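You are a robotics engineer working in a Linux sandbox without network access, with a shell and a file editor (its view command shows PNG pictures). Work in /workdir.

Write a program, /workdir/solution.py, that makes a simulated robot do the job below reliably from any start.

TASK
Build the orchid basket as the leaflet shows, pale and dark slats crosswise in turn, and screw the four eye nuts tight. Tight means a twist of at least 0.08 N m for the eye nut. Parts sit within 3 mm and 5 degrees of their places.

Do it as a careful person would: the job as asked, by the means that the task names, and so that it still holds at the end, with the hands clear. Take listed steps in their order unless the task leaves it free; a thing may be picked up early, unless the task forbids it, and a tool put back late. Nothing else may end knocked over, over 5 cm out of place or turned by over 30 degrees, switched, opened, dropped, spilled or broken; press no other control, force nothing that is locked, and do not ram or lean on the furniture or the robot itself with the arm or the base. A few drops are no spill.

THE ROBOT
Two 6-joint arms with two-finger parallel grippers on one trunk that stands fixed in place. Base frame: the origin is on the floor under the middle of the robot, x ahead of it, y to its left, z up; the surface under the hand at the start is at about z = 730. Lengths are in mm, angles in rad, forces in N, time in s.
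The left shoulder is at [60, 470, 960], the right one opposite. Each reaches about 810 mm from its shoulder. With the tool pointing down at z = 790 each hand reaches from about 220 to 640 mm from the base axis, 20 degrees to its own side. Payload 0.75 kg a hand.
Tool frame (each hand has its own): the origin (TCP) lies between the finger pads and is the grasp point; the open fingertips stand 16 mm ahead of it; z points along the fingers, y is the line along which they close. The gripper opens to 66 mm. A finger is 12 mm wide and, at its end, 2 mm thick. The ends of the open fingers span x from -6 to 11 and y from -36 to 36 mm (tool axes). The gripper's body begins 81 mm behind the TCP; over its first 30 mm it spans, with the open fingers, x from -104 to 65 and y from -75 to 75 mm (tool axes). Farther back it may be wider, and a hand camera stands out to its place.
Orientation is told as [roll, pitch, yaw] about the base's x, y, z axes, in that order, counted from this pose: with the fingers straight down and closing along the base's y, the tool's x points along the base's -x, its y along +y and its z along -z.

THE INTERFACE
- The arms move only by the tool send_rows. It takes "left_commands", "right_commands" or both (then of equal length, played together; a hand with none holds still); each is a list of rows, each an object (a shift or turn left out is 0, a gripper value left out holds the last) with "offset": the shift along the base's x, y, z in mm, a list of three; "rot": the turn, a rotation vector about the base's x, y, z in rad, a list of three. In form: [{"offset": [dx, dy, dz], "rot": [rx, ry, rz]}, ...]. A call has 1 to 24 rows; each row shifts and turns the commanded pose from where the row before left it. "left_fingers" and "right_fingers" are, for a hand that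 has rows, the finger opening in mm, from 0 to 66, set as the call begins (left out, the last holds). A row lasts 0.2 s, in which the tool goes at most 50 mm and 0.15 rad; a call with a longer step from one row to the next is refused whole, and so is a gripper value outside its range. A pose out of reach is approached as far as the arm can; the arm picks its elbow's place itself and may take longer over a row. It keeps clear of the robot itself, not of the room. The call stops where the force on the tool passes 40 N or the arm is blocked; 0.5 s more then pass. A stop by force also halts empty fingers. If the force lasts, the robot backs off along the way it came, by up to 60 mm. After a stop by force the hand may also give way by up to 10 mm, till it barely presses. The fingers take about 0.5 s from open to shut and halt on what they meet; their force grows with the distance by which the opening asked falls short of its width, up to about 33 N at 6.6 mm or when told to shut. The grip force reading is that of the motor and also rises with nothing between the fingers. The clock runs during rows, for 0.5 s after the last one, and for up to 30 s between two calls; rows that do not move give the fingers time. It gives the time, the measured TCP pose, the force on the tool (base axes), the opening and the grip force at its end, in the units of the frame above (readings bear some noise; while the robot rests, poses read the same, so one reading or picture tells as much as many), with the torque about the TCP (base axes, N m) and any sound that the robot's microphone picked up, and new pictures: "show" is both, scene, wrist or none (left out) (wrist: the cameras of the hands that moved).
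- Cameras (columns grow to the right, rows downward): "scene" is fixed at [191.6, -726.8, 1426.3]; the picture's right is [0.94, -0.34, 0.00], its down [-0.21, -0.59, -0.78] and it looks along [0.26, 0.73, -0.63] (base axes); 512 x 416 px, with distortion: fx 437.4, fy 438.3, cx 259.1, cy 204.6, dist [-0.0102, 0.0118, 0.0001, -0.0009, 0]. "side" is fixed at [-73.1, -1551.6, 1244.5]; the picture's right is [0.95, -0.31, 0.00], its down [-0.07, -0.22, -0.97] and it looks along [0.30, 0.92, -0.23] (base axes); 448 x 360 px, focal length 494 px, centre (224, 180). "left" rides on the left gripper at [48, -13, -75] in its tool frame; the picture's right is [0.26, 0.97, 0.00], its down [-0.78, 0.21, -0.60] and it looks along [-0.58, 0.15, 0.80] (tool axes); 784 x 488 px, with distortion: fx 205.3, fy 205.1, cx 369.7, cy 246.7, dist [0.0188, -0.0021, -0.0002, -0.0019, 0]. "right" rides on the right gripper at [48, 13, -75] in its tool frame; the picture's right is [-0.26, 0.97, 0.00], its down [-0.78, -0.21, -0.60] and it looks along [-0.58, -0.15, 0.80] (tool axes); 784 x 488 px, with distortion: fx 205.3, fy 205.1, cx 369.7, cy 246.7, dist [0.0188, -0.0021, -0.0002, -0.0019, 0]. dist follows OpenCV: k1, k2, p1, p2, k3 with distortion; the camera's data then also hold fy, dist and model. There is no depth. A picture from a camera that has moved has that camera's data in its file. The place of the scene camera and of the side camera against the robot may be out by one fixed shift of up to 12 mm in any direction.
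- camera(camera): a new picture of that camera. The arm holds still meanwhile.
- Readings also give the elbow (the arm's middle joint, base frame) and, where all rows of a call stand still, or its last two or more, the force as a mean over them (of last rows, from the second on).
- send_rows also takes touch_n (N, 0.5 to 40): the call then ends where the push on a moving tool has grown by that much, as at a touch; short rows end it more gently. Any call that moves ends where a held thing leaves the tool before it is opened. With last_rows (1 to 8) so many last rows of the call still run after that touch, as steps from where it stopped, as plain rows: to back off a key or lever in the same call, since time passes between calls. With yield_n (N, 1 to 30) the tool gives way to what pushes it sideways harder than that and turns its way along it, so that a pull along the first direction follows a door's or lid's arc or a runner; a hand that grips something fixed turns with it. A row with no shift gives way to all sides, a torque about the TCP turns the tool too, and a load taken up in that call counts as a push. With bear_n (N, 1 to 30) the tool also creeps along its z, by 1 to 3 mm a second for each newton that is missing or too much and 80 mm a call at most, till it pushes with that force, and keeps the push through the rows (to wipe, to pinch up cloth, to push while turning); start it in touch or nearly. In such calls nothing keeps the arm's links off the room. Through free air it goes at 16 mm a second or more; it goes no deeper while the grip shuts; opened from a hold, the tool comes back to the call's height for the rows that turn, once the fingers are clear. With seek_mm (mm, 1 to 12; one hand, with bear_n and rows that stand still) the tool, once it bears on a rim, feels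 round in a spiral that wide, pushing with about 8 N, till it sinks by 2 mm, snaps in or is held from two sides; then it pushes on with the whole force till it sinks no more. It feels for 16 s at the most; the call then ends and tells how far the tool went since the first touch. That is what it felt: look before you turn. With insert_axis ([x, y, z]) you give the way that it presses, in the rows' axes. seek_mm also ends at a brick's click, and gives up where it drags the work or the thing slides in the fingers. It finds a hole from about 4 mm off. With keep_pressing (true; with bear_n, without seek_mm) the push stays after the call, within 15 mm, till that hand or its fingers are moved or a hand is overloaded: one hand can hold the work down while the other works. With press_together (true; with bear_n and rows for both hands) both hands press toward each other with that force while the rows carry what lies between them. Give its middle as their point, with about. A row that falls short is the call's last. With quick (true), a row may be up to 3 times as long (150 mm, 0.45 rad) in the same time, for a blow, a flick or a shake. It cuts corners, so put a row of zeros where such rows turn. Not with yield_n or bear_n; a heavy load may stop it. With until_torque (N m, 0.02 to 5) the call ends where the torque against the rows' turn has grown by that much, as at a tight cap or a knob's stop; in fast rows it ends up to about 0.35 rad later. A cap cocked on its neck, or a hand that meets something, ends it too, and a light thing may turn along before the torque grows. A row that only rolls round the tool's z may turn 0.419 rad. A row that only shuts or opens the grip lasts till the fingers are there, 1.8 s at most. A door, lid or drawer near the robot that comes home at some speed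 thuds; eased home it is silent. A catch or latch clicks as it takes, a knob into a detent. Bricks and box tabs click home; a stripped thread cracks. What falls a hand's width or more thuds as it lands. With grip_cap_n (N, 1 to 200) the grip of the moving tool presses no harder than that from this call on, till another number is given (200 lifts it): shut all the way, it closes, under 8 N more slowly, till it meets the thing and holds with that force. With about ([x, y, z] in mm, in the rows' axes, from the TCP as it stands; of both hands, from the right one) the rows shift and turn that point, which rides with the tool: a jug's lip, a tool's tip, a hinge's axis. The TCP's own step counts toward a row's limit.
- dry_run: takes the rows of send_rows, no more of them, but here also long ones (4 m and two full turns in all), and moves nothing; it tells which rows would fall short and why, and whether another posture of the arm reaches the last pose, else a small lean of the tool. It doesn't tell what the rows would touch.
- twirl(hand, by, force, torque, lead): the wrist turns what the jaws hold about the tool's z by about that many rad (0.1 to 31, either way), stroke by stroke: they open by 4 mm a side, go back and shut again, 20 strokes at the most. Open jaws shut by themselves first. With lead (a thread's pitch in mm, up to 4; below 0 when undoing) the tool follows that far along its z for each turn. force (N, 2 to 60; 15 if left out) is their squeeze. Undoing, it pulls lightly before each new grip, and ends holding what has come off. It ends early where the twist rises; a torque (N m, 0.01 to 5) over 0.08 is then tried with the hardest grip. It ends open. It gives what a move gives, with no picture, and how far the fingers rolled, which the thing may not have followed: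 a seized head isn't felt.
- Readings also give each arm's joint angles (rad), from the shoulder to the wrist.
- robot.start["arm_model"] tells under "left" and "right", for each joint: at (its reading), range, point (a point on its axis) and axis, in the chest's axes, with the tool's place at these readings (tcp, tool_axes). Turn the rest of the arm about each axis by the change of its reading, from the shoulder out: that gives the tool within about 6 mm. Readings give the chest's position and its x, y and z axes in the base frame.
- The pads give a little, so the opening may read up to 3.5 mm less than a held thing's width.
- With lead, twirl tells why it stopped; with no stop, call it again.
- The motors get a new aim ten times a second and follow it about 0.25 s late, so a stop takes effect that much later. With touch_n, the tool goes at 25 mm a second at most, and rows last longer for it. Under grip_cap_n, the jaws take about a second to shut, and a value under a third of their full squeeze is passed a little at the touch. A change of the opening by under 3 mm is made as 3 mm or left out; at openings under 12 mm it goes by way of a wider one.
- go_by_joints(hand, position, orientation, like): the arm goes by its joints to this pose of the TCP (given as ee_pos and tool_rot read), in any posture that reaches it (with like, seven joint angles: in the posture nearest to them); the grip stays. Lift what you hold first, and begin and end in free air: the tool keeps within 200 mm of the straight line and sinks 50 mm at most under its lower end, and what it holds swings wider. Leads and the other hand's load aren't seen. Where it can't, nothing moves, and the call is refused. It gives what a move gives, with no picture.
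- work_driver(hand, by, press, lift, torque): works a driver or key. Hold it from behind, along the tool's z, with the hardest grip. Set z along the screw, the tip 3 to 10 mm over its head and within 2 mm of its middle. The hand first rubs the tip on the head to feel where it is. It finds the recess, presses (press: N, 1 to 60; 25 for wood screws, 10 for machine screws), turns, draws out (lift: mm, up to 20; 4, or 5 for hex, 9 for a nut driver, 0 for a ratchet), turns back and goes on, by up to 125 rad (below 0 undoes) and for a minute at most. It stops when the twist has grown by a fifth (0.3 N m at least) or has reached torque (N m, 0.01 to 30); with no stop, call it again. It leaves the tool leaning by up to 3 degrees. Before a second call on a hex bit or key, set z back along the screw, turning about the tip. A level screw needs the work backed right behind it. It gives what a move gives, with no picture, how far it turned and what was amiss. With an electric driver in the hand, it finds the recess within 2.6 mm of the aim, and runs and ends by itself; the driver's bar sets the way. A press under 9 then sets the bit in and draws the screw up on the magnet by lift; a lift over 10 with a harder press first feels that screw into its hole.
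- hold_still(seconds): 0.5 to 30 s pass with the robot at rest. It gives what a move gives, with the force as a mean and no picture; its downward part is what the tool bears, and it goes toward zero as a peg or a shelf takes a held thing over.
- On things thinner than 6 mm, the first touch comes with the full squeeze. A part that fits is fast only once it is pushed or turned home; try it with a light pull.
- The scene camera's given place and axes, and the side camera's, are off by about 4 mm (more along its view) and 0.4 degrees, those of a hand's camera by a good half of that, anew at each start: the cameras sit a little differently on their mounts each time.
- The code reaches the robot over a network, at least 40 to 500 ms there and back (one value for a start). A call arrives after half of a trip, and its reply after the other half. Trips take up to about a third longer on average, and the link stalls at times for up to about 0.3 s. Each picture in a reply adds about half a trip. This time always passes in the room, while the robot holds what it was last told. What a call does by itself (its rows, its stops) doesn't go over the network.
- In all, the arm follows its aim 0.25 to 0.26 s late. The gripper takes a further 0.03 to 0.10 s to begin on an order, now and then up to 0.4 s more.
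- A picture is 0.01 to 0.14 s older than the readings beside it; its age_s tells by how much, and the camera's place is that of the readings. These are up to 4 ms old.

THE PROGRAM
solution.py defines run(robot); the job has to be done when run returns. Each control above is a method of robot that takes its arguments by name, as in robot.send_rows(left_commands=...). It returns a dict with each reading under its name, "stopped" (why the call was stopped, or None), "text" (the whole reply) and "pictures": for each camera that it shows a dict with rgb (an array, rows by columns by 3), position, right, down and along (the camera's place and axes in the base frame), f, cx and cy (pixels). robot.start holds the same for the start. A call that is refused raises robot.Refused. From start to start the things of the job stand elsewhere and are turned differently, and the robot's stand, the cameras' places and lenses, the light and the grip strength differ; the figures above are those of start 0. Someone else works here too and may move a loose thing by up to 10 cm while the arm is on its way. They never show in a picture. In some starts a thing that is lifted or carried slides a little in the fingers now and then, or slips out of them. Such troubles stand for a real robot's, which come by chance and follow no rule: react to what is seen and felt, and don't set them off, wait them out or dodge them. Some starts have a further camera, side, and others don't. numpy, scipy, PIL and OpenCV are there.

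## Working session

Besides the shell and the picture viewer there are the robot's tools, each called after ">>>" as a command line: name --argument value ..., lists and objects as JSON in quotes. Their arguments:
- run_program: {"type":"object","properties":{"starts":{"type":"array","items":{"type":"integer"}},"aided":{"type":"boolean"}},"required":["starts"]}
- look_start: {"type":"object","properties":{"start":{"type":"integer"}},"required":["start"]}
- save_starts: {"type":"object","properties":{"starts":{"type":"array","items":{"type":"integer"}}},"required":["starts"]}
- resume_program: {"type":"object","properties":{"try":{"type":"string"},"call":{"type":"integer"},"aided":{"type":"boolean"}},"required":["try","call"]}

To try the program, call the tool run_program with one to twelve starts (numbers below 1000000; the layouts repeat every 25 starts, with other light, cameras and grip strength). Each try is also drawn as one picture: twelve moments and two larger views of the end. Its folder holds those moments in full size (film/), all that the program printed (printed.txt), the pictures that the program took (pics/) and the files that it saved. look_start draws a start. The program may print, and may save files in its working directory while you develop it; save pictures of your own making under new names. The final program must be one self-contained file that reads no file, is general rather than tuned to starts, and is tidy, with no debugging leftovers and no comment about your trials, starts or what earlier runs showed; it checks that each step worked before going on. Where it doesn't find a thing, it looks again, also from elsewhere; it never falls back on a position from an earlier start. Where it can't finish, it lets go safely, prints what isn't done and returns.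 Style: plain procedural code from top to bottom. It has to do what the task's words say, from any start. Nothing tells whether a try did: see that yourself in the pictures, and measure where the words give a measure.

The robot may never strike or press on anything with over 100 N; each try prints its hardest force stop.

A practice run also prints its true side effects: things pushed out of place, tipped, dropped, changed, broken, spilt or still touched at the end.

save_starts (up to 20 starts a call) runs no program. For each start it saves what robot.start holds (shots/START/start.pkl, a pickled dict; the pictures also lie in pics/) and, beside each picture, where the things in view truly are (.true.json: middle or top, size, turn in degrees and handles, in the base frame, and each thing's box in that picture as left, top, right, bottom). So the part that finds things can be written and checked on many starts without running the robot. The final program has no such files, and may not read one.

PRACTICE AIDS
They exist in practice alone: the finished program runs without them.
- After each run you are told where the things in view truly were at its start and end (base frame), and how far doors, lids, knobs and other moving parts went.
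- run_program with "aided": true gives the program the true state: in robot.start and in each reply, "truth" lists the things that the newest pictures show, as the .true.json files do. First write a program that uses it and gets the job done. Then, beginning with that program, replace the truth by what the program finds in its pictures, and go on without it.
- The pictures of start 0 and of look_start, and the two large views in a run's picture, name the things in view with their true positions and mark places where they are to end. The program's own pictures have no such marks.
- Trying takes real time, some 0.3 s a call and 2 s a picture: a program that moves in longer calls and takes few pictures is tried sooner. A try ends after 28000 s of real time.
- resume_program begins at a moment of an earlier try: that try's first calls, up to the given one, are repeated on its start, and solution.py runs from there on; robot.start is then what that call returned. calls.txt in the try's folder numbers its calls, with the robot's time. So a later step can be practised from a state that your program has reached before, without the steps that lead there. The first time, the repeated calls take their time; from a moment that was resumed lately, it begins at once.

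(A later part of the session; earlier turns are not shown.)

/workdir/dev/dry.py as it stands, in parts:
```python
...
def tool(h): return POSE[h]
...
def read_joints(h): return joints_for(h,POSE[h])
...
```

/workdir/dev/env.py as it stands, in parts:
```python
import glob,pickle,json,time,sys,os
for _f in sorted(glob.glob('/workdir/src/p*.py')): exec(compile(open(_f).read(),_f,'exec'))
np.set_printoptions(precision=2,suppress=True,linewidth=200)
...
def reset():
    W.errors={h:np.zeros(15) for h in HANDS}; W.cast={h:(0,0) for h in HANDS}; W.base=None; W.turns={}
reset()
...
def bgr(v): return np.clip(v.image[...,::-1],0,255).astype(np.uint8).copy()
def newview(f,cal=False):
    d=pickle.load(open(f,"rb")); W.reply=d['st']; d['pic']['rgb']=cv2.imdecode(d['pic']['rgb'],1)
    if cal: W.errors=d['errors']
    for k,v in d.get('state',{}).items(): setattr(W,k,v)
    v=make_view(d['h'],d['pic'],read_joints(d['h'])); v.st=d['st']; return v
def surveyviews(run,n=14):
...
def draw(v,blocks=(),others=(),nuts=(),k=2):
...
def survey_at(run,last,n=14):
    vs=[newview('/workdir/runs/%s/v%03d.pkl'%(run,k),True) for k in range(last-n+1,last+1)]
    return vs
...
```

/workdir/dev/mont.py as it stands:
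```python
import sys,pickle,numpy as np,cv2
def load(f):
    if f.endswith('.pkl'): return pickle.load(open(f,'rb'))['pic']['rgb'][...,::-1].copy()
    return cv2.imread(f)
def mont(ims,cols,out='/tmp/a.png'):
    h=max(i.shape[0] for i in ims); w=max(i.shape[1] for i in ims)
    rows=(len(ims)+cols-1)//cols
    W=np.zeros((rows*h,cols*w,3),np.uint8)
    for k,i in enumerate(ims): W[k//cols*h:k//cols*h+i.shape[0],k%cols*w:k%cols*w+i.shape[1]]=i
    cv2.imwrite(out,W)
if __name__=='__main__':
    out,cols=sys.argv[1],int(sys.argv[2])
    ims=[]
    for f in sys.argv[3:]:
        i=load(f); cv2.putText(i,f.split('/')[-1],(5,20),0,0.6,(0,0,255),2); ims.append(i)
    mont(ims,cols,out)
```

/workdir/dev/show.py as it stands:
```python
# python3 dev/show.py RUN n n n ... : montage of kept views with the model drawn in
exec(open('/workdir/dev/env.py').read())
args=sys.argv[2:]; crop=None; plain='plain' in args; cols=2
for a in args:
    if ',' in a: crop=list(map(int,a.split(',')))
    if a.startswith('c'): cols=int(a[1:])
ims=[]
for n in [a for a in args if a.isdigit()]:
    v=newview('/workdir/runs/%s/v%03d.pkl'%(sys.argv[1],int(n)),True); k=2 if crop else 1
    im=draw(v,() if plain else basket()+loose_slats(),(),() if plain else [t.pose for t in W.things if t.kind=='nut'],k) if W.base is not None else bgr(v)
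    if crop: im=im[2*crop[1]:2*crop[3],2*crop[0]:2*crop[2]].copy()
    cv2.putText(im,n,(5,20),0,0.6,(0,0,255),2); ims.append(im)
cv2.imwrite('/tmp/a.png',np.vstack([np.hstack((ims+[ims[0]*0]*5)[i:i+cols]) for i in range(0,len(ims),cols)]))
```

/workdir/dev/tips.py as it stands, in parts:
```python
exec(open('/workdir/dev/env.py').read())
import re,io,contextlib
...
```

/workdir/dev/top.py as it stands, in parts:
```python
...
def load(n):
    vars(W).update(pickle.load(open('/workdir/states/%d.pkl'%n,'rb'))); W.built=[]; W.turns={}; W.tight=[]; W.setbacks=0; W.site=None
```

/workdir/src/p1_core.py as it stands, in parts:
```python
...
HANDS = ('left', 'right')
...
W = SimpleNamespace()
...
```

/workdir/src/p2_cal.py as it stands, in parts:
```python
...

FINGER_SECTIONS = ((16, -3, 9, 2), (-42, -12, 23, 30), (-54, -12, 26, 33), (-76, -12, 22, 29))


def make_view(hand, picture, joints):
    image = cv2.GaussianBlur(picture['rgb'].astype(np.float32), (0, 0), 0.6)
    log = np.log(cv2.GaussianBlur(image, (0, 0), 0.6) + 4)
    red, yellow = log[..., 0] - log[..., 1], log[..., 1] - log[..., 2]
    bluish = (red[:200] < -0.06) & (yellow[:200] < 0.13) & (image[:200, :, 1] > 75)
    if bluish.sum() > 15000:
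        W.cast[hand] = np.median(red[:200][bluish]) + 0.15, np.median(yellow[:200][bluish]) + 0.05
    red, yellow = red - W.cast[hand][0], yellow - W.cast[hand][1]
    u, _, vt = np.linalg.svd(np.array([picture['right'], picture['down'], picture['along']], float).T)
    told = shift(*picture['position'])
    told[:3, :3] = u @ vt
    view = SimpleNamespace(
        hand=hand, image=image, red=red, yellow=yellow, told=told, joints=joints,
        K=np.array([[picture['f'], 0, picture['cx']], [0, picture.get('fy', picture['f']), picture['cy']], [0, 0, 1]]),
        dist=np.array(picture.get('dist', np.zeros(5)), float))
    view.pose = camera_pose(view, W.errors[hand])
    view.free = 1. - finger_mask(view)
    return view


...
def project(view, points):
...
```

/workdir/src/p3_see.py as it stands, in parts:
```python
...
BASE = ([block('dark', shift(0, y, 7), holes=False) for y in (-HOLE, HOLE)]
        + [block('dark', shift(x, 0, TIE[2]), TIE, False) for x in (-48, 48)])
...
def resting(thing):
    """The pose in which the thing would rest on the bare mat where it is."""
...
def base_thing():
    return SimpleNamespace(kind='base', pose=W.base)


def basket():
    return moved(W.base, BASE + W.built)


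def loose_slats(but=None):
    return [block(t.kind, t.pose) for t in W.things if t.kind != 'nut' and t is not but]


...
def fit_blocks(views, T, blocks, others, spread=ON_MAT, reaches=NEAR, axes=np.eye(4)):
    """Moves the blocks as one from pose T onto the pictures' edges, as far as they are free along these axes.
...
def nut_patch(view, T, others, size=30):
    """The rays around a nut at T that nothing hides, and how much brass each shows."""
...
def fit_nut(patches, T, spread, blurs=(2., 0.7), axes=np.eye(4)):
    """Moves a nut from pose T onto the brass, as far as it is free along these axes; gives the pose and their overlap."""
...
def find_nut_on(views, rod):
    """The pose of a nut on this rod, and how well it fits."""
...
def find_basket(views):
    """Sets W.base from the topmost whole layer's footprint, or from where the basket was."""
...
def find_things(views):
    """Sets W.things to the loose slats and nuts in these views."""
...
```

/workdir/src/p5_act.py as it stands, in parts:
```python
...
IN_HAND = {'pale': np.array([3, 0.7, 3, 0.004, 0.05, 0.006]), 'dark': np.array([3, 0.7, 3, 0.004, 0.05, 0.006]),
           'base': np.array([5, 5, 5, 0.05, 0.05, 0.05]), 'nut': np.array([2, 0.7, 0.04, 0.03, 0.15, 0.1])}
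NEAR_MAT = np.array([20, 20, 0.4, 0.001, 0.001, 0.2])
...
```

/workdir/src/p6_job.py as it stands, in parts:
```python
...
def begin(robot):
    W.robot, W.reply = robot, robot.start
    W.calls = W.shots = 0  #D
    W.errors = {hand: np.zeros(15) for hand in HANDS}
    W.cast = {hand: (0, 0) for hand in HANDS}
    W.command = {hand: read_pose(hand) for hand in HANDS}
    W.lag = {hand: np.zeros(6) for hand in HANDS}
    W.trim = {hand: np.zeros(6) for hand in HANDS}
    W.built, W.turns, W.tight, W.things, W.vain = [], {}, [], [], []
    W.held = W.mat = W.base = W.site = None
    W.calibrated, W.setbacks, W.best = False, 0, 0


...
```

```bash
cd /workdir; cat runs/030_start72/printed.txt | head -40 | cut -c1-400; ls runs/030_start72/film; sed -n '700,730p' runs/030_start72/log.txt | grep -v "  go" | cut -c1-150; sed -n '730,745p' runs/030_start72/log.txt | cut -c1-150
```

```text
Not done: 1 slats are not in place and 4 eye nuts are not tight, as a part is missing.
00_0s.png
01_61s.png
02_136s.png
03_217s.png
04_342s.png
05_522s.png
06_719s.png
07_996s.png
08_1233s.png
09_1534s.png
10_1796s.png
11_2181s.png
[v116 call 481 t=781 cpu=56]
[v117 call 482 t=786 cpu=56]
[v118 call 483 t=788 cpu=57]
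[v119 call 485 t=794 cpu=57]
[v120 call 486 t=799 cpu=57]
[v121 call 487 t=802 cpu=57]
[v122 call 489 t=808 cpu=57]
[v123 call 491 t=816 cpu=57]
[v124 call 492 t=821 cpu=57]
[v125 call 493 t=823 cpu=57]
basket [419.67 420.13 739.21] [0. 0. 1.] 0.83545197740113
seated [  1.71   0.34 -14.04   0.42   0.23   5.2 ] 0.14
pale [ 574.09 -283.38  746.34] 0.0 [0. 0. 1.] [1.71]
pale [ 573.84 -239.48  746.4 ] 0.0 [ 0. -0.  1.] [1.71]
dark [ 574.34 -327.48  746.12] 0.0 [0. 0. 1.] [1.84]
dark [465.13 -58.73 746.02] 0.18 [ 0. -0.  1.] [1.91]
stray None
nut [ 365.68 -274.2   749.17] [ 0.65 -0.73 -0.23] 0.9 0.374748
nut [383.59 275.7  749.36] [-0.7  -0.68 -0.23] 0.84 0.39168105
nut [383.59 275.7  749.36] [-0.7  -0.68 -0.23] 0.84 0.39168105
nut [407.23 240.62 749.21] [ 0.97 -0.05 -0.23] 0.89 0.3909531
nut [ 450.2  -319.87  749.45] [-0.71 -0.66 -0.23] 0.89 0.37804988
plan work pale [ 573.84 -239.48] [397.06 -13.41]
== pick right pale [ 573.84 -239.48  746.  ] lean 0 [ 3.  0. 11.]
  go right [ 576.84 -239.48  807.  ] [0.41 0.94 0.91 0.03 1.31 0.51] [-2.44  0.23  1.64]
[v126 call 495 t=852 cpu=80]
  fits [1. 1.]
sight pale [ 573.39 -239.72  745.9 ] [-0.45 -0.23 -0.1  -0.32 -0.01 -0.09] 1.2
  settle [1.56 0.82 4.34] [ 0.53 -7.09 -1.15 -1.08 -0.99  0.12]
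  settle [ 0.47  0.05 -0.09] [-0.84 -0.38  1.11  1.64 -3.31 -2.24]
[v127 call 500 t=856 cpu=80]
  fits [1. 1.]
sight pale [ 573.88 -239.86  745.68] [ 0.48 -0.14 -0.22 -0.   -0.11  0.09] 1.2
closed [-1.    0.75 -1.05] [ 0.53 -1.27  0.93  1.68  3.79  1.29] (array([-9.4, -4.2,  6.5]), array([ 0.01, -0.01,  0.11]), 14.8, 32.8)
  go right [ 576.88 -239.85  806.68] [0.41 0.94 0.91 0.03 1.31 0.5 ] [ 1.47 -0.21  0.59]
```

View /workdir/runs/030_start72/film.png

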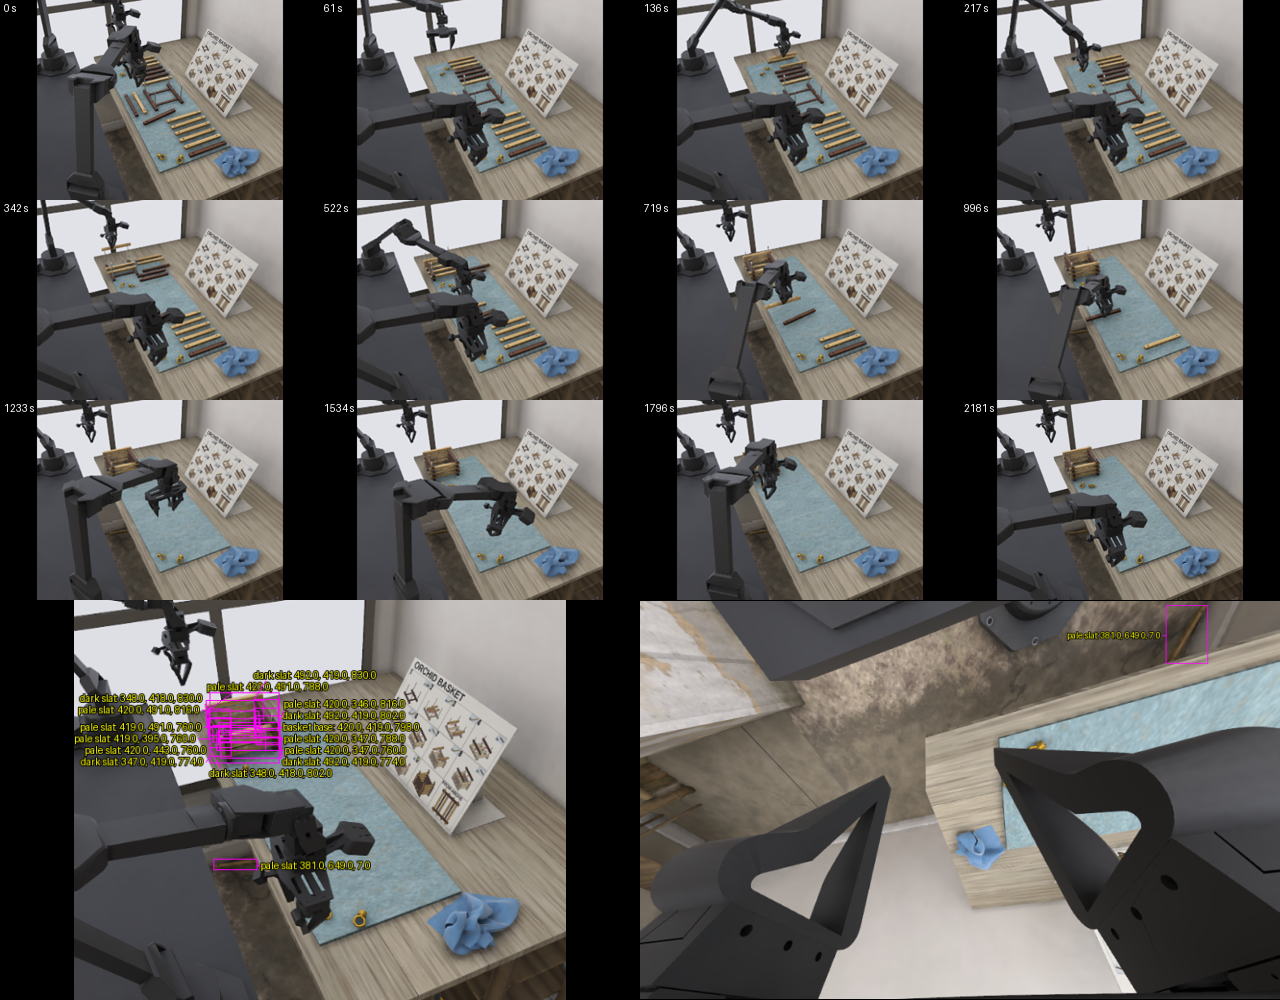

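```bash
cd /workdir; grep -n "STOP\|TROUBLE\|== slat\|no way" runs/030_start66/log.txt | cut -c1-130 | head -70
```

```text
1:no way True [ 381.2  376.2 1056.5] [270. 440. 980.]
3:no way True [ 286.2  -42.7 1051.8] [ 270. -440.  980.]
118:TROUBLE a part is not where it was 54 
230:== slat 0
260:== slat 1
289:== slat 2
319:== slat 3
350:== slat 4
382:== slat 5
415:== slat 6
472:== slat 7
473:STOP 292 stopped in row 11 (left hand): the held thing left the tool; the commanded pose is now the measured one
474:TROUBLE a move was stopped 292 
555:TROUBLE something has been moved 335 
611:TROUBLE a part is not where it was 362 
667:TROUBLE a part is not where it was 390 
730:STOP 425 stopped in row 5 (left hand): the held thing left the tool; the commanded pose is now the measured one
731:TROUBLE a move was stopped 425 
795:== slat 7
829:== slat 8
860:== slat 9
913:TROUBLE something has been moved 540 
966:TROUBLE a part is not where it was 567 
1019:TROUBLE a part is not where it was 595 
1080:== slat 10
1136:TROUBLE something has been moved 670 
1188:TROUBLE something has been moved 696 
1269:== slat 11
1297:TROUBLE a part is not where it was 765 
1361:TROUBLE something has been moved 802 
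1422:no way False [268.41 439.28 980.59] [382.84  95.17 807.62]
1423:TROUBLE there is no clear way 844 
1503:== slat 12
1560:== slat 13
1619:== slat 14
1639:TROUBLE no part of the kind needed can be taken 989 
1681:no way False [268.82 438.98 980.92] [383.08  89.82 809.24]
1682:TROUBLE there is no clear way 1014 
1722:no way False [269.31 441.2  980.7 ] [383.13  90.03 809.24]
1723:TROUBLE there is no clear way 1036 
1763:no way False [270.62 438.7  982.58] [388.78  90.03 809.24]
1764:TROUBLE there is no clear way 1058 
1804:no way False [269.31 439.58 982.37] [388.52  90.09 809.24]
1805:TROUBLE there is no clear way 1080 
1845:no way False [268.82 440.73 981.18] [355.43  89.23 809.24]
1846:TROUBLE there is no clear way 1102 
1886:no way False [270.52 437.54 980.99] [382.35  89.98 809.24]
1887:TROUBLE there is no clear way 1124 
1927:no way False [270.01 438.22 981.89] [382.58  89.89 809.24]
1928:TROUBLE there is no clear way 1146 
1968:no way False [268.82 438.7  979.6 ] [388.84  90.18 809.24]
1969:TROUBLE there is no clear way 1168 
2009:no way False [269.42 439.18 981.5 ] [388.9   90.08 809.24]
2010:TROUBLE there is no clear way 1190 
2050:no way False [267.92 440.13 981.99] [355.45  89.24 809.24]
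2051:TROUBLE there is no clear way 1212 
2091:no way False [269.12 440.72 982.68] [355.95  89.25 809.24]
2092:TROUBLE there is no clear way 1234 
```

View /workdir/runs/030_start66/film.png

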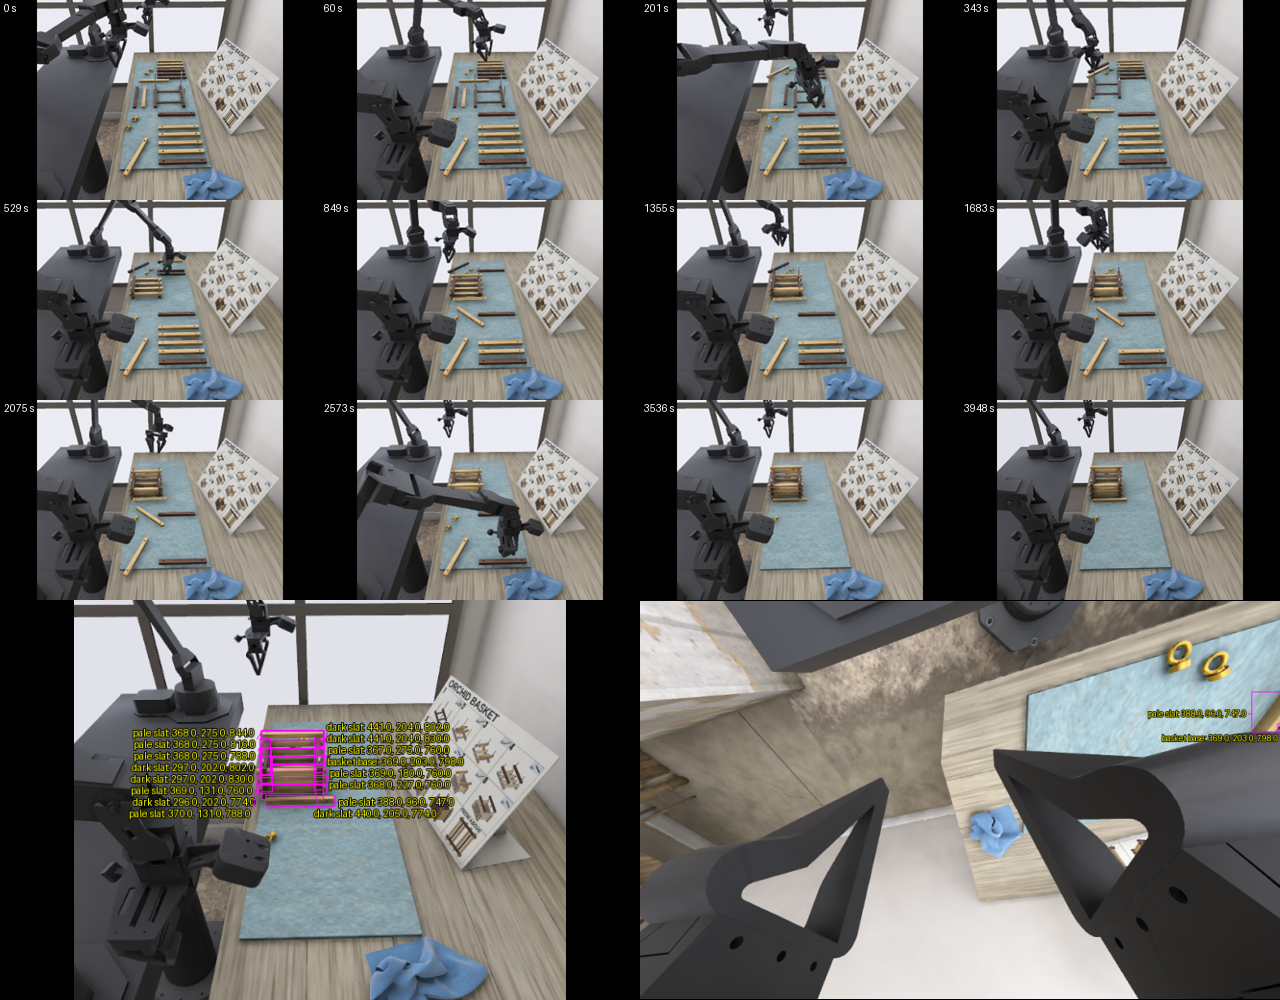

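```bash
cd /workdir; for n in 118 555 611 667 913 966 1136 1297 1361; do sed -n "$((n-9)),${n}p" runs/030_start66/log.txt | grep -v "  go\|  settle" | cut -c1-170; echo; done
```

```text
[v022 call 53 t=168 cpu=35]
  fits [0.95 1.  ]
sight pale [317.98  13.47 744.66] [  0.07   1.93  -1.34   0.46   0.25 -16.48] 1.15
plan work dark [309.98 129.64] [302.37 455.43]
== pick left dark [309.98 129.64 746.  ] lean 0 [ 3.  0. 11.]
[v023 call 54 t=173 cpu=35]
  fits [0. 0. 0. 0. 0. 0. 0. 0. 0. 0. 0. 0. 0. 0. 0. 0. 0. 0. 0. 0. 0. 0. 0. 0. 0. 0.]
sight dark [309.98 129.64 746.  ] [0. 0. 0. 0. 0. 0.] 0
TROUBLE a part is not where it was 54 

  fits [0.99 1.  ]
sight pale [389.58 -26.55 745.43] [ 1.43 -2.34 -0.57 -0.32  0.01 -0.46] 1.19
== pick left pale [389.58 -26.55 745.43] lean 0.0 [-27.   0.  11.]
[v105 call 335 t=796 cpu=88]
  fits [1. 1.]
sight pale [388.97 -27.95 744.69] [ 0.55 -1.43 -0.74  0.59  0.26  3.27] 1.2
strange 1624
TROUBLE something has been moved 335 

nut [330.71 -33.75 749.04] [-0.83 -0.51 -0.23] 0.89 0.37235963
nut [355.68 358.71 749.24] [ 0.15  0.96 -0.24] 0.9 0.37734482
nut [377.57 406.08 748.91] [ 0.65  0.72 -0.24] 0.69 0.3843077
plan work pale [385.24 105.08] [520.95 133.17]
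== pick left pale [385.24 105.08 747.  ] lean 0 [-3.   12.24  6.37]
[v120 call 362 t=914 cpu=111]
  fits [0.41 0.28]
sight pale [385.46 107.   747.08] [ 0.26  0.08 -1.91 -0.04 -0.09  0.04] 0.41
TROUBLE a part is not where it was 362 

nut [330.71 -33.83 749.24] [-0.83 -0.5  -0.23] 0.89 0.37408355
nut [355.67 358.76 749.12] [ 0.15  0.96 -0.24] 0.91 0.37911585
nut [377.63 406.12 748.87] [ 0.64  0.73 -0.24] 0.7 0.38479146
plan work pale [385.3  105.01] [520.95 133.17]
== pick left pale [385.3  105.01 747.  ] lean 0 [-3.   12.24  6.37]
[v135 call 390 t=1038 cpu=136]
  fits [0.26 0.31]
sight pale [385.57 104.26 747.33] [  0.25   0.33   0.75  -0.02 -35.11  -0.1 ] 0.26
TROUBLE a part is not where it was 390 

  fits [1. 1.]
sight pale [389.87 -24.93 745.4 ] [ 0.49 -0.98 -0.6  -0.48 -0.    0.  ] 1.2
== pick left pale [389.87 -24.93 745.4 ] lean 0.0 [-27.   0.  11.]
[v185 call 540 t=1436 cpu=188]
  fits [1. 1.]
sight pale [389.08 -26.61 744.76] [ 0.62 -1.76 -0.63  0.59  0.33  3.02] 1.2
strange 1876
TROUBLE something has been moved 540 

nut [330.75 -33.82 749.11] [-0.83 -0.51 -0.23] 0.9 0.3761309
nut [355.7  358.58 749.29] [ 0.16  0.96 -0.24] 0.91 0.37237334
nut [377.66 406.15 748.98] [ 0.65  0.72 -0.24] 0.71 0.38978112
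plan work pale [385.71 101.72] [520.95 133.17]
== pick left pale [385.71 101.72 746.  ] lean 0 [-3.   -6.89 13.24]
[v200 call 567 t=1560 cpu=217]
  fits [0.32 0.06 0.33 0.09 0.27 0.   0.32 0.06 0.24 0.   0.28 0.   0.3  0.   0.45 0.53 0.34 0.   0.42 0.5  0.34 0.   0.43 0.53 0.34 0.  ]
sight pale [385.22  98.44 745.86] [-0.55 -3.27 -0.14 -0.02  0.01 -0.45] 0.45
TROUBLE a part is not where it was 567 

  fits [1. 1.]
sight pale [388.94 -24.78 745.35] [-0.27 -1.53 -0.65 -0.42 -0.08  5.26] 1.2
== pick left pale [388.94 -24.78 745.35] lean 0.0 [-27.   0.  11.]
[v239 call 670 t=1893 cpu=276]
  fits [1. 1.]
sight pale [388.51 -26.2  744.61] [ 0.69 -1.32 -0.74  0.63  0.32  3.92] 1.2
strange 2012
TROUBLE something has been moved 670 

[v277 call 763 t=2189 cpu=328]
seated [ 0.01  0.01 -0.99 -0.   -0.19  0.55] 0.87
plan work pale [385.27 103.75] [389.72  36.12]
== pick left pale [385.27 103.75 746.  ] lean 0 [-3.   -6.05 11.62]
[v278 call 765 t=2200 cpu=329]
  fits [0.25 0.   0.27 0.   0.25 0.   0.36 0.   0.25 0.   0.35 0.   0.27 0.   0.41 0.41 0.35 0.   0.43 0.56 0.35 0.   0.42 0.41 0.37 0.  ]
sight pale [385.03  98.45 745.88] [-0.35 -5.29 -0.12 -0.02  0.03 -0.47] 0.43
TROUBLE a part is not where it was 765 

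sight dark [517.83 -13.69 744.89] [ 0.08 -0.05  0.   -0.27 -0.18  0.28] 1.2
closed [ 2.8   1.46 -0.73] [-2.67 -0.68  0.57  2.16 -5.03  7.35] (array([-6. ,  7.1,  5.5]), array([ 0.1 , -0.02,  0.07]), 14.8, 28.1)
== put [449.82  24.6  746.  ] 0.0
[v295 call 802 t=2339 cpu=356]
  fits [0.96 1.  ]
held dark [ -0.41  -0.05  -0.28  -8.86 -13.73   2.6 ] 0.96 (array([  8.9, -13.8,  -4.7]), array([0.13, 0.06, 0.15]), 14.8, 27.6)
strange 536
TROUBLE something has been moved 802 
```

```bash
cd /workdir; python3 dev/show.py 030_start66 23 105 120 200 278 295
```

```text
(no output)
```

View /tmp/a.png

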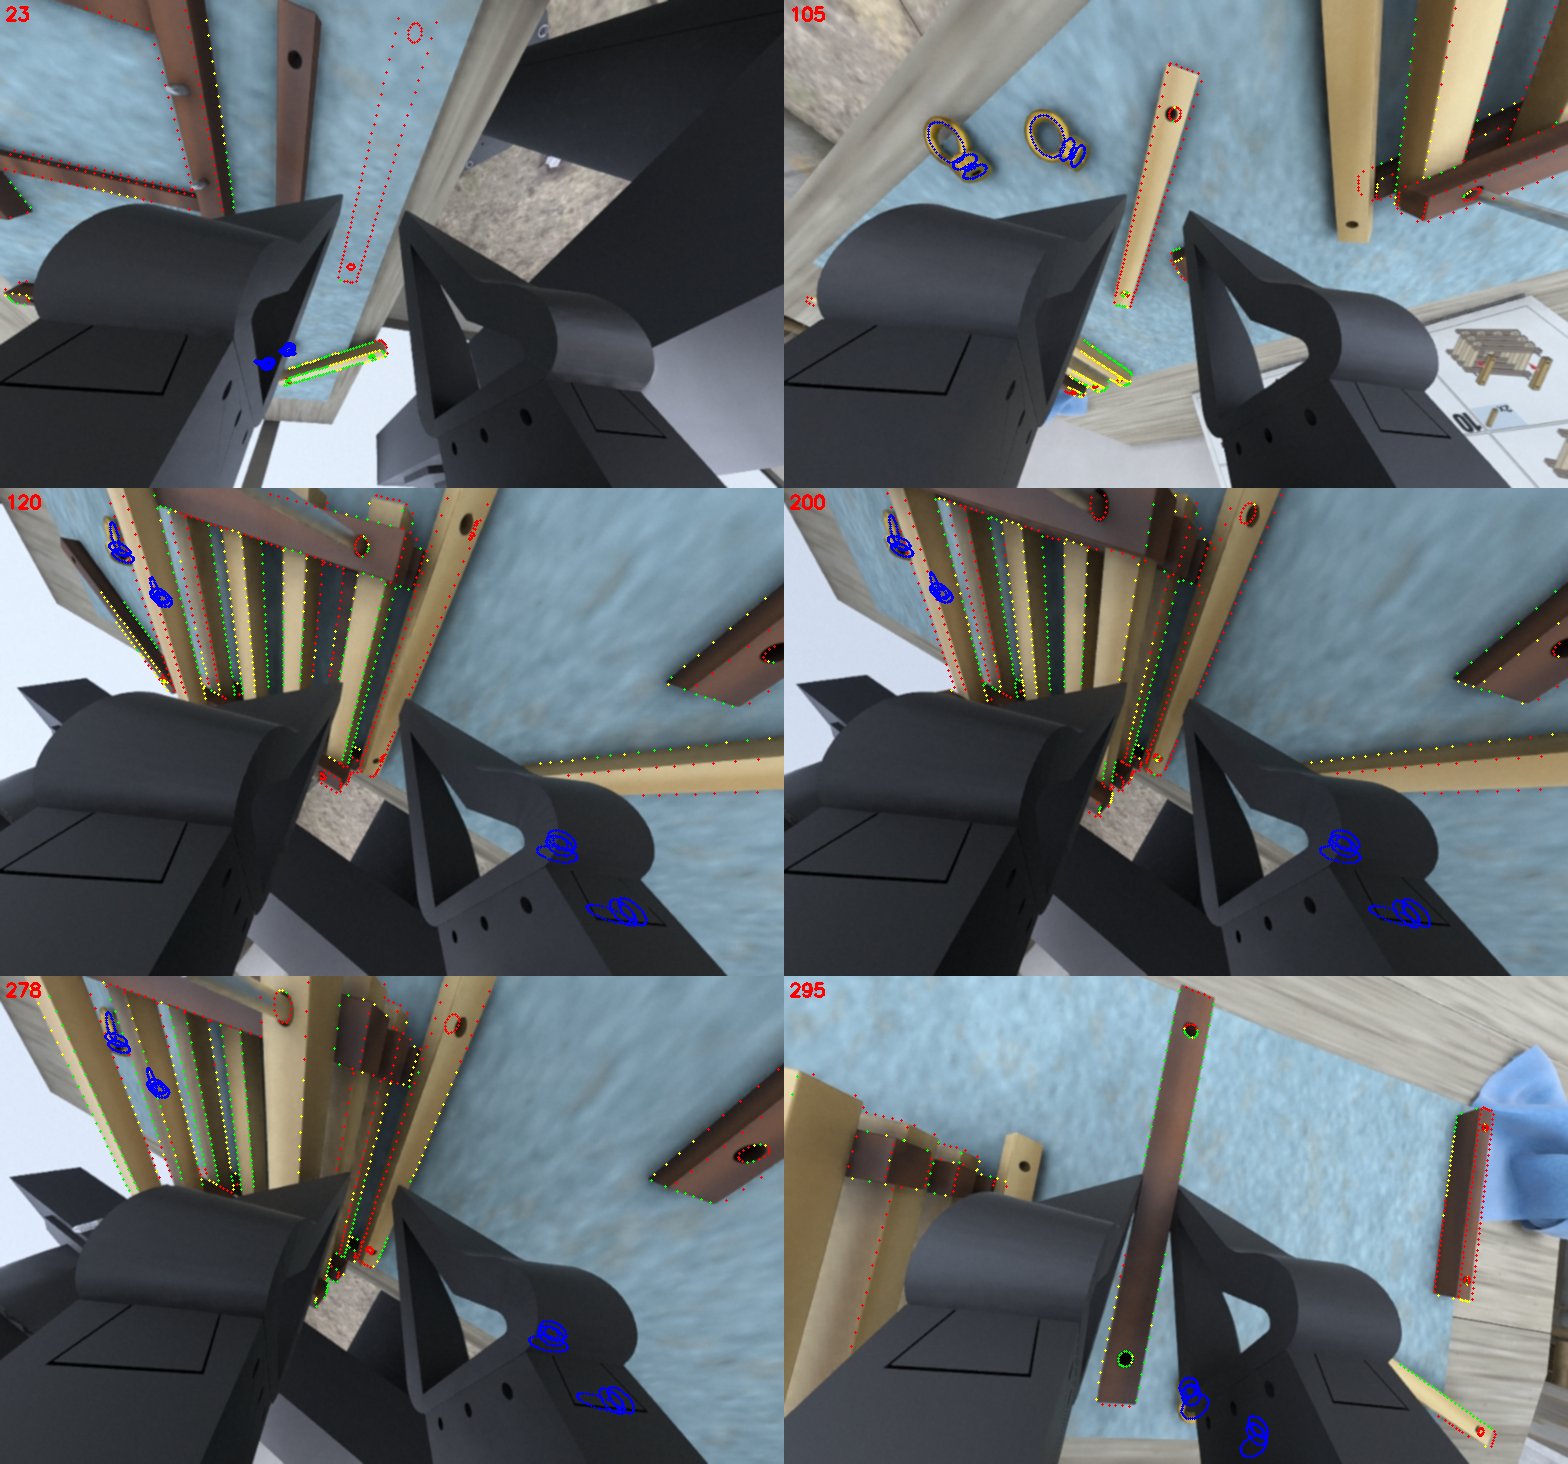

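```bash
cd /workdir; cat > /tmp/t4.py <<'E'
exec(open('/workdir/dev/env.py').read())
run,last=sys.argv[1],int(sys.argv[2])
vs=survey_at(run,last)
find_basket(vs); find_things(vs)
P=np.array(list(map(float,sys.argv[3].split(','))))
ims=[]
for n,v in enumerate(vs):
    c=project(v,P)
    if 0<c[0]<784 and 0<c[1]<488:
        im=draw(v,loose_slats(),basket(),k=2); im=cv2.copyMakeBorder(im,200,200,200,200,0)
        im=im[int(2*c[1]):int(2*c[1])+400,int(2*c[0]):int(2*c[0])+400].copy(); cv2.putText(im,str(n),(5,20),0,0.6,(0,0,255),2); ims.append(im)
cols=5
cv2.imwrite('/tmp/a.png',np.vstack([np.hstack((ims+[ims[0]*0]*8)[i:i+cols]) for i in range(0,len(ims),cols)]))
E
grep -n "^\[v\|^basket" runs/030_start66/log.txt | grep -B1 basket | grep "\[v" | head -12; python3 /tmp/t4.py 030_start66 119 385,100,750
```

```text
33:[v014 call 23 t=84 cpu=1]
149:[v037 call 79 t=262 cpu=36]
505:[v100 call 316 t=730 cpu=63]
586:[v119 call 359 t=880 cpu=89]
642:[v134 call 387 t=1003 cpu=112]
698:[v149 call 415 t=1127 cpu=137]
762:[v165 call 449 t=1250 cpu=161]
944:[v199 call 564 t=1520 cpu=189]
997:[v214 call 592 t=1649 cpu=218]
1050:[v229 call 620 t=1776 cpu=247]
1167:[v253 call 694 t=1977 cpu=277]
1219:[v268 call 720 t=2086 cpu=296]
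basket [364.44 204.52 738.73] [-0.  0.  1.] 0.7886435331230284
pale [388.72 -28.06 745.84] 2.37 [-0. -0.  1.] [1.75]
pale [ 344.62 -245.22  745.76] 1.18 [-0. -0.  1.] [1.77]
pale [ 518.04 -188.53  746.97] 0.01 [ 0. -0.  1.] [1.71]
pale [ 518.11 -232.88  747.1 ] 0.0 [ 0. -0.  1.] [1.65]
pale [385.24 105.08 748.34] 0.02 [0.01 0.85 0.53] [0.71 1.08]
dark [301.22 454.75 745.92] 0.8 [-0. -0.  1.] [1.78]
dark [514.81 407.55 746.28] 0.01 [ 0. -0.  1.] [1.8]
dark [ 518.69 -276.42  746.44] 0.01 [-0.  0.  1.] [1.78]
dark [517.52 -13.64 745.9 ] 0.0 [0. 0. 1.] [1.76]
stray [373.81 103.72 750.61   0.95   0.32   0.02]
pale [385.84 105.24 747.96] 0.05 [-0.04  0.96 -0.27] [0.71 0.73]
nut [307.41 -94.61 748.67] [-0.96 -0.17 -0.24] 0.87 0.3812397
nut [330.71 -33.75 749.04] [-0.83 -0.51 -0.23] 0.89 0.37235963
nut [355.68 358.71 749.24] [ 0.15  0.96 -0.24] 0.9 0.37734482
nut [377.57 406.08 748.91] [ 0.65  0.72 -0.24] 0.69 0.3843077
```

View /tmp/a.png

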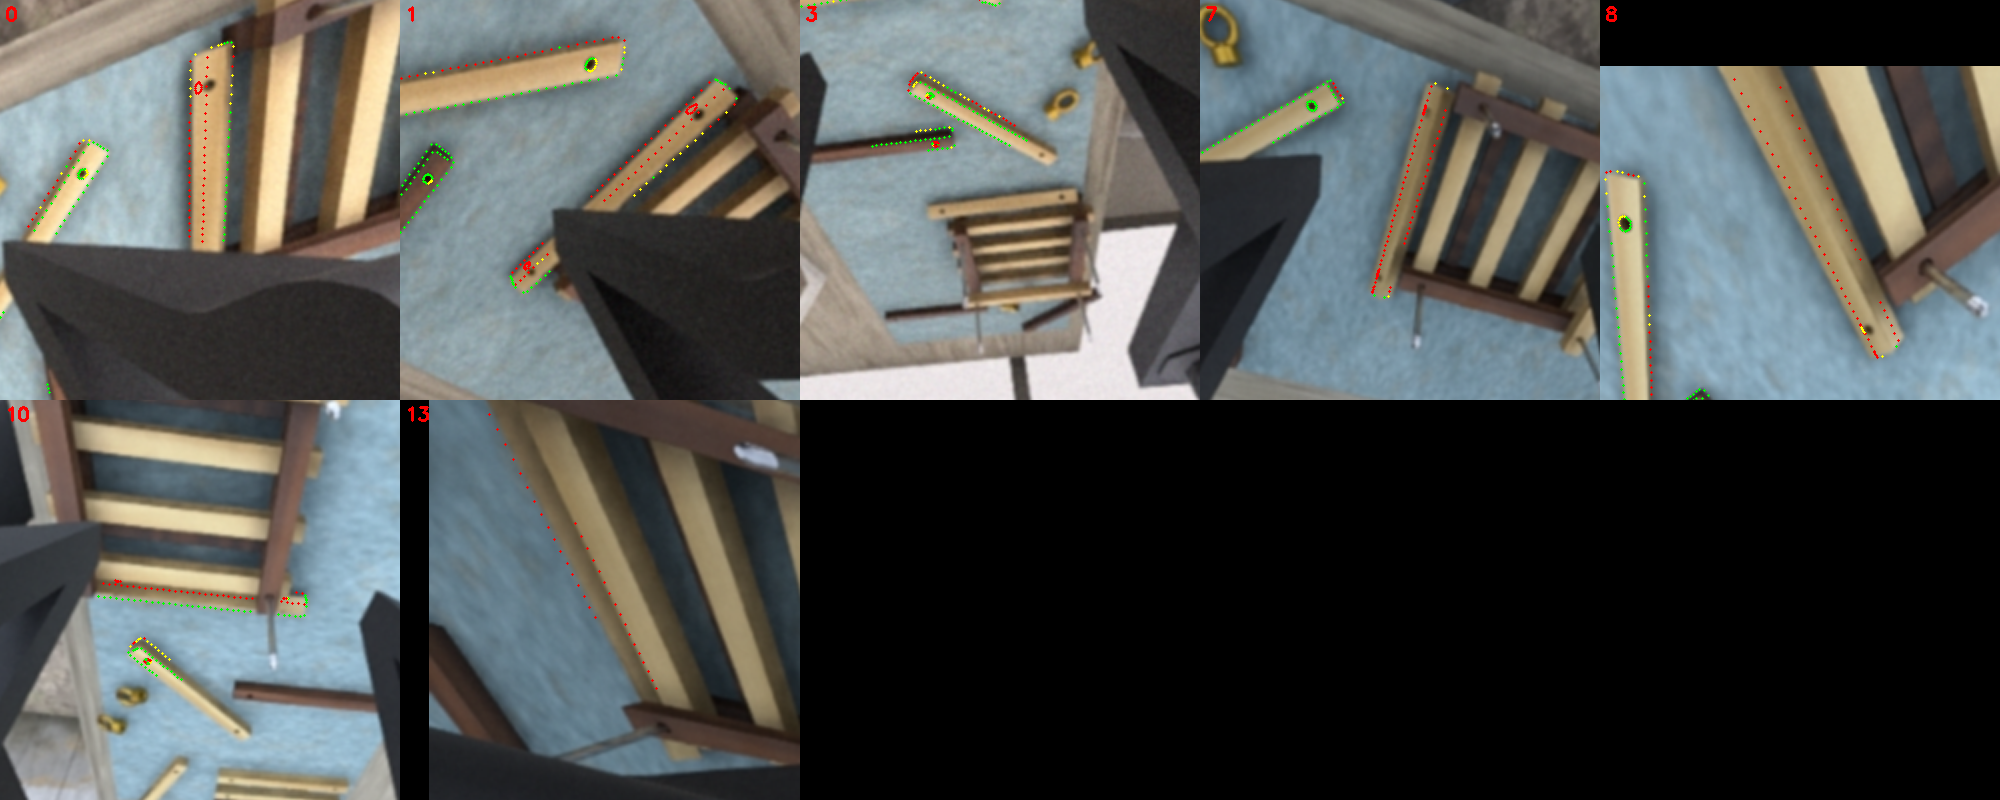

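```bash
cd /workdir; python3 - <<'E'
import re
p='src/p2_cal.py'; s=open(p).read()
old=s[s.index("def make_view"):s.index("    u, _, vt =")]
new='''def balanced(hand, image):
    """The image without its camera's brightness and colour cast, as judged by the mat in all its pictures so far."""
    below = cv2.blur(image[:200, 170:570], (3, 3)).reshape(-1, 3)
    red, green, blue = below.T
    bluish = (red < 0.94 * green) & (green < 1.14 * blue) & (green > 0.5 * np.percentile(green, 80))
    if bluish.sum() > 10000:
        W.mat_colours[hand].append(np.median(below[bluish], 0))
    colours = np.array(W.mat_colours[hand] or [MAT_COLOUR])
    return image * MAT_COLOUR / (np.median(colours / colours[:, 1:2], 0) * np.median(colours[:, 1]))


def make_view(hand, picture, joints):
    image = balanced(hand, cv2.GaussianBlur(picture['rgb'].astype(np.float32), (0, 0), 0.6))
    log = np.log(cv2.GaussianBlur(image, (0, 0), 0.6) + 4)
    red, yellow = log[..., 0] - log[..., 1], log[..., 1] - log[..., 2]
'''
s=s.replace(old,new).replace("FINGER_SECTIONS = ","MAT_COLOUR = np.float32([137, 160, 168.5])\nFINGER_SECTIONS = ")
open(p,'w').write(s)
p='src/p6_job.py'; s=open(p).read()
s=s.replace("    W.cast = {hand: (0, 0) for hand in HANDS}\n","    W.mat_colours = {hand: [] for hand in HANDS}\n")
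open(p,'w').write(s)
p='dev/env.py'; s=open(p).read()
s=s.replace("for _f in sorted(glob.glob('/workdir/src/p*.py'))","for _f in sorted(glob.glob(os.environ.get('SRC','/workdir/src')+'/p*.py'))")
s=s.replace("W.base=None; W.turns={}","W.mat_colours={h:[] for h in HANDS}; W.base=None; W.turns={}")
s=s.replace("""    v=make_view(d['h'],d['pic'],read_joints(d['h'])); v.st""","""    if 'mat_colours' not in d.get('state',{}) and 'balanced' in globals():
        r=os.path.dirname(f)
        if r not in _cols:
            W.mat_colours={h:[] for h in HANDS}
            fs=sorted(glob.glob(r+'/v*.pkl'))
            for g in fs[:14]+fs[14:200:8]:
                e=pickle.load(open(g,'rb')); balanced(e['h'],cv2.imdecode(e['pic']['rgb'],1).astype(np.float32))
            _cols[r]=W.mat_colours
        W.mat_colours={h:list(_cols[r][h]) for h in HANDS}
    v=make_view(d['h'],d['pic'],read_joints(d['h'])); v.st""").replace("def newview","_cols={}\ndef newview")
open(p,'w').write(s)
E
ls dev/old/src_030; cat > /tmp/t5.py <<'E'
exec(open('/workdir/dev/env.py').read())
W.quiet=1
for f in sorted(glob.glob('/workdir/runs/030*/log.txt')):
    L=open(f).read().split('\n'); run=f.split('/')[-2]; a=[];b=[];c=[];k=0
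    for i,l in enumerate(L):
        if l.startswith('[v'): n=int(l[2:].split()[0])
        fn='/workdir/runs/%s/v%03d.pkl'%(run,n) if i>3 and 'n' in dir() else None
        if l.startswith('held nut') and len(a)<8:
            v=newview(fn,True); here=tool(W.held.hand); T=here@W.held.first
            a.append(fit_nut([nut_patch(v,T,[])],T,IN_HAND['nut'],axes=here)[1])
        if l.startswith('nut on'):
            k+=1
            if k%7==0 and len(b)<8:
                v=newview(fn,True)
                T,met,_=fit_blocks([v],resting(base_thing()),BASE+W.built,[],NEAR_MAT); W.base=T; c.append(met)
                b.append(find_nut_on([v],int(l.split()[2]))[1])
    print=_bi.print
    print(run,'held',np.array(a).round(2),'on',np.array(b).round(2),'base',np.mean(c or [0]).round(2), np.median(_cols.get('/workdir/runs/'+run,{'left':[[0,0,0]]})['left'],0))
E
SRC=/workdir/dev/old/src_030 python3 /tmp/t5.py > /tmp/o1 & python3 /tmp/t5.py > /tmp/o2; wait; paste -d'\n' /tmp/o1 /tmp/o2
```

```text
p0_debug.py
p1_core.py
p1b_move.py
p2_cal.py
p3_see.py
p4_plan.py
p5_act.py
p6_job.py
030_start64 held [0.85 0.88 0.92 0.91 0.89 0.83 0.85 0.83] on [0.89 0.87 0.87 0.87 0.88 0.88 0.86 0.87] base 0.66 [0. 0. 0.]
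030_start64 held [0.85 0.88 0.92 0.91 0.89 0.84 0.86 0.83] on [0.89 0.87 0.88 0.87 0.88 0.88 0.87 0.88] base 0.66 [127.44 150.5  154.33]
030_start65 held [0.85 0.82 0.87 0.88 0.89 0.86 0.85 0.79] on [0.86 0.87 0.79 0.8  0.86 0.84 0.84 0.82] base 0.77 [0. 0. 0.]
030_start65 held [0.85 0.82 0.87 0.88 0.89 0.87 0.87 0.79] on [0.86 0.87 0.81 0.82 0.86 0.85 0.84 0.83] base 0.78 [131.11 151.89 152.  ]
030_start66 held [] on [] base 0.0 [0. 0. 0.]
030_start66 held [] on [] base 0.0 [0. 0. 0.]
030_start67 held [0.87 0.84 0.89 0.88 0.88 0.86] on [] base 0.0 [0. 0. 0.]
030_start67 held [0.87 0.84 0.89 0.88 0.88 0.87] on [] base 0.0 [121.39 139.67 143.06]
030_start68 held [0.83 0.83 0.78 0.78 0.8  0.8  0.75 0.74] on [0.88 0.87] base 0.71 [0. 0. 0.]
030_start68 held [0.83 0.83 0.78 0.81 0.82 0.81 0.82 0.8 ] on [0.88 0.86] base 0.78 [58.67 67.17 68.83]
030_start69 held [0.88 0.91 0.9  0.84 0.88 0.88 0.84 0.84] on [0.88 0.87 0.87 0.85 0.63 0.6  0.89] base 0.73 [0. 0. 0.]
030_start69 held [0.88 0.91 0.9  0.84 0.88 0.88 0.84 0.83] on [0.88 0.87 0.87 0.85 0.85 0.89 0.89] base 0.76 [157.22 188.   197.78]
030_start70 held [0.8  0.83 0.79 0.84 0.89 0.9  0.89 0.9 ] on [0.89 0.89 0.85 0.86 0.87 0.87 0.86 0.86] base 0.64 [0. 0. 0.]
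030_start70 held [0.8  0.82 0.79 0.83 0.9  0.9  0.89 0.9 ] on [0.89 0.89 0.85 0.87 0.86 0.86 0.86 0.87] base 0.66 [125.72 144.78 147.89]
030_start71 held [0.84 0.82 0.88 0.88 0.88 0.82 0.86 0.87] on [0.87 0.85 0.82 0.81 0.82 0.8  0.86 0.85] base 0.81 [0. 0. 0.]
030_start71 held [0.84 0.82 0.88 0.88 0.88 0.82 0.86 0.87] on [0.87 0.85 0.82 0.81 0.82 0.81 0.86 0.85] base 0.81 [130.06 153.06 159.72]
030_start72 held [0.86 0.86] on [] base 0.0 [0. 0. 0.]
030_start72 held [0.86 0.86] on [] base 0.0 [130.44 144.28 142.11]
030_start73 held [0.84 0.82 0.88 0.89 0.82 0.81 0.9  0.9 ] on [0.86 0.86 0.78 0.78 0.85 0.84 0.85 0.84] base 0.7 [0. 0. 0.]
030_start73 held [0.84 0.82 0.89 0.89 0.82 0.82 0.91 0.9 ] on [0.86 0.86 0.8  0.8  0.86 0.85 0.85 0.84] base 0.71 [128.06 149.94 158.56]
030_start74 held [0.85 0.83 0.89 0.89 0.83 0.83 0.89 0.86] on [0.87 0.86 0.83 0.83 0.87 0.84 0.85 0.85] base 0.71 [0. 0. 0.]
030_start74 held [0.85 0.83 0.89 0.89 0.83 0.83 0.88 0.87] on [0.87 0.86 0.84 0.85 0.87 0.84 0.86 0.86] base 0.74 [119.83 133.78 137.67]
030_start75 held [0.85 0.82 0.87 0.89 0.86 0.84 0.86 0.87] on [0.86 0.88 0.8  0.82 0.84 0.84 0.83 0.83] base 0.78 [0. 0. 0.]
030_start75 held [0.85 0.82 0.87 0.89 0.86 0.84 0.85 0.87] on [0.86 0.88 0.8  0.82 0.85 0.85 0.83 0.83] base 0.78 [145.56 166.06 167.39]
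```

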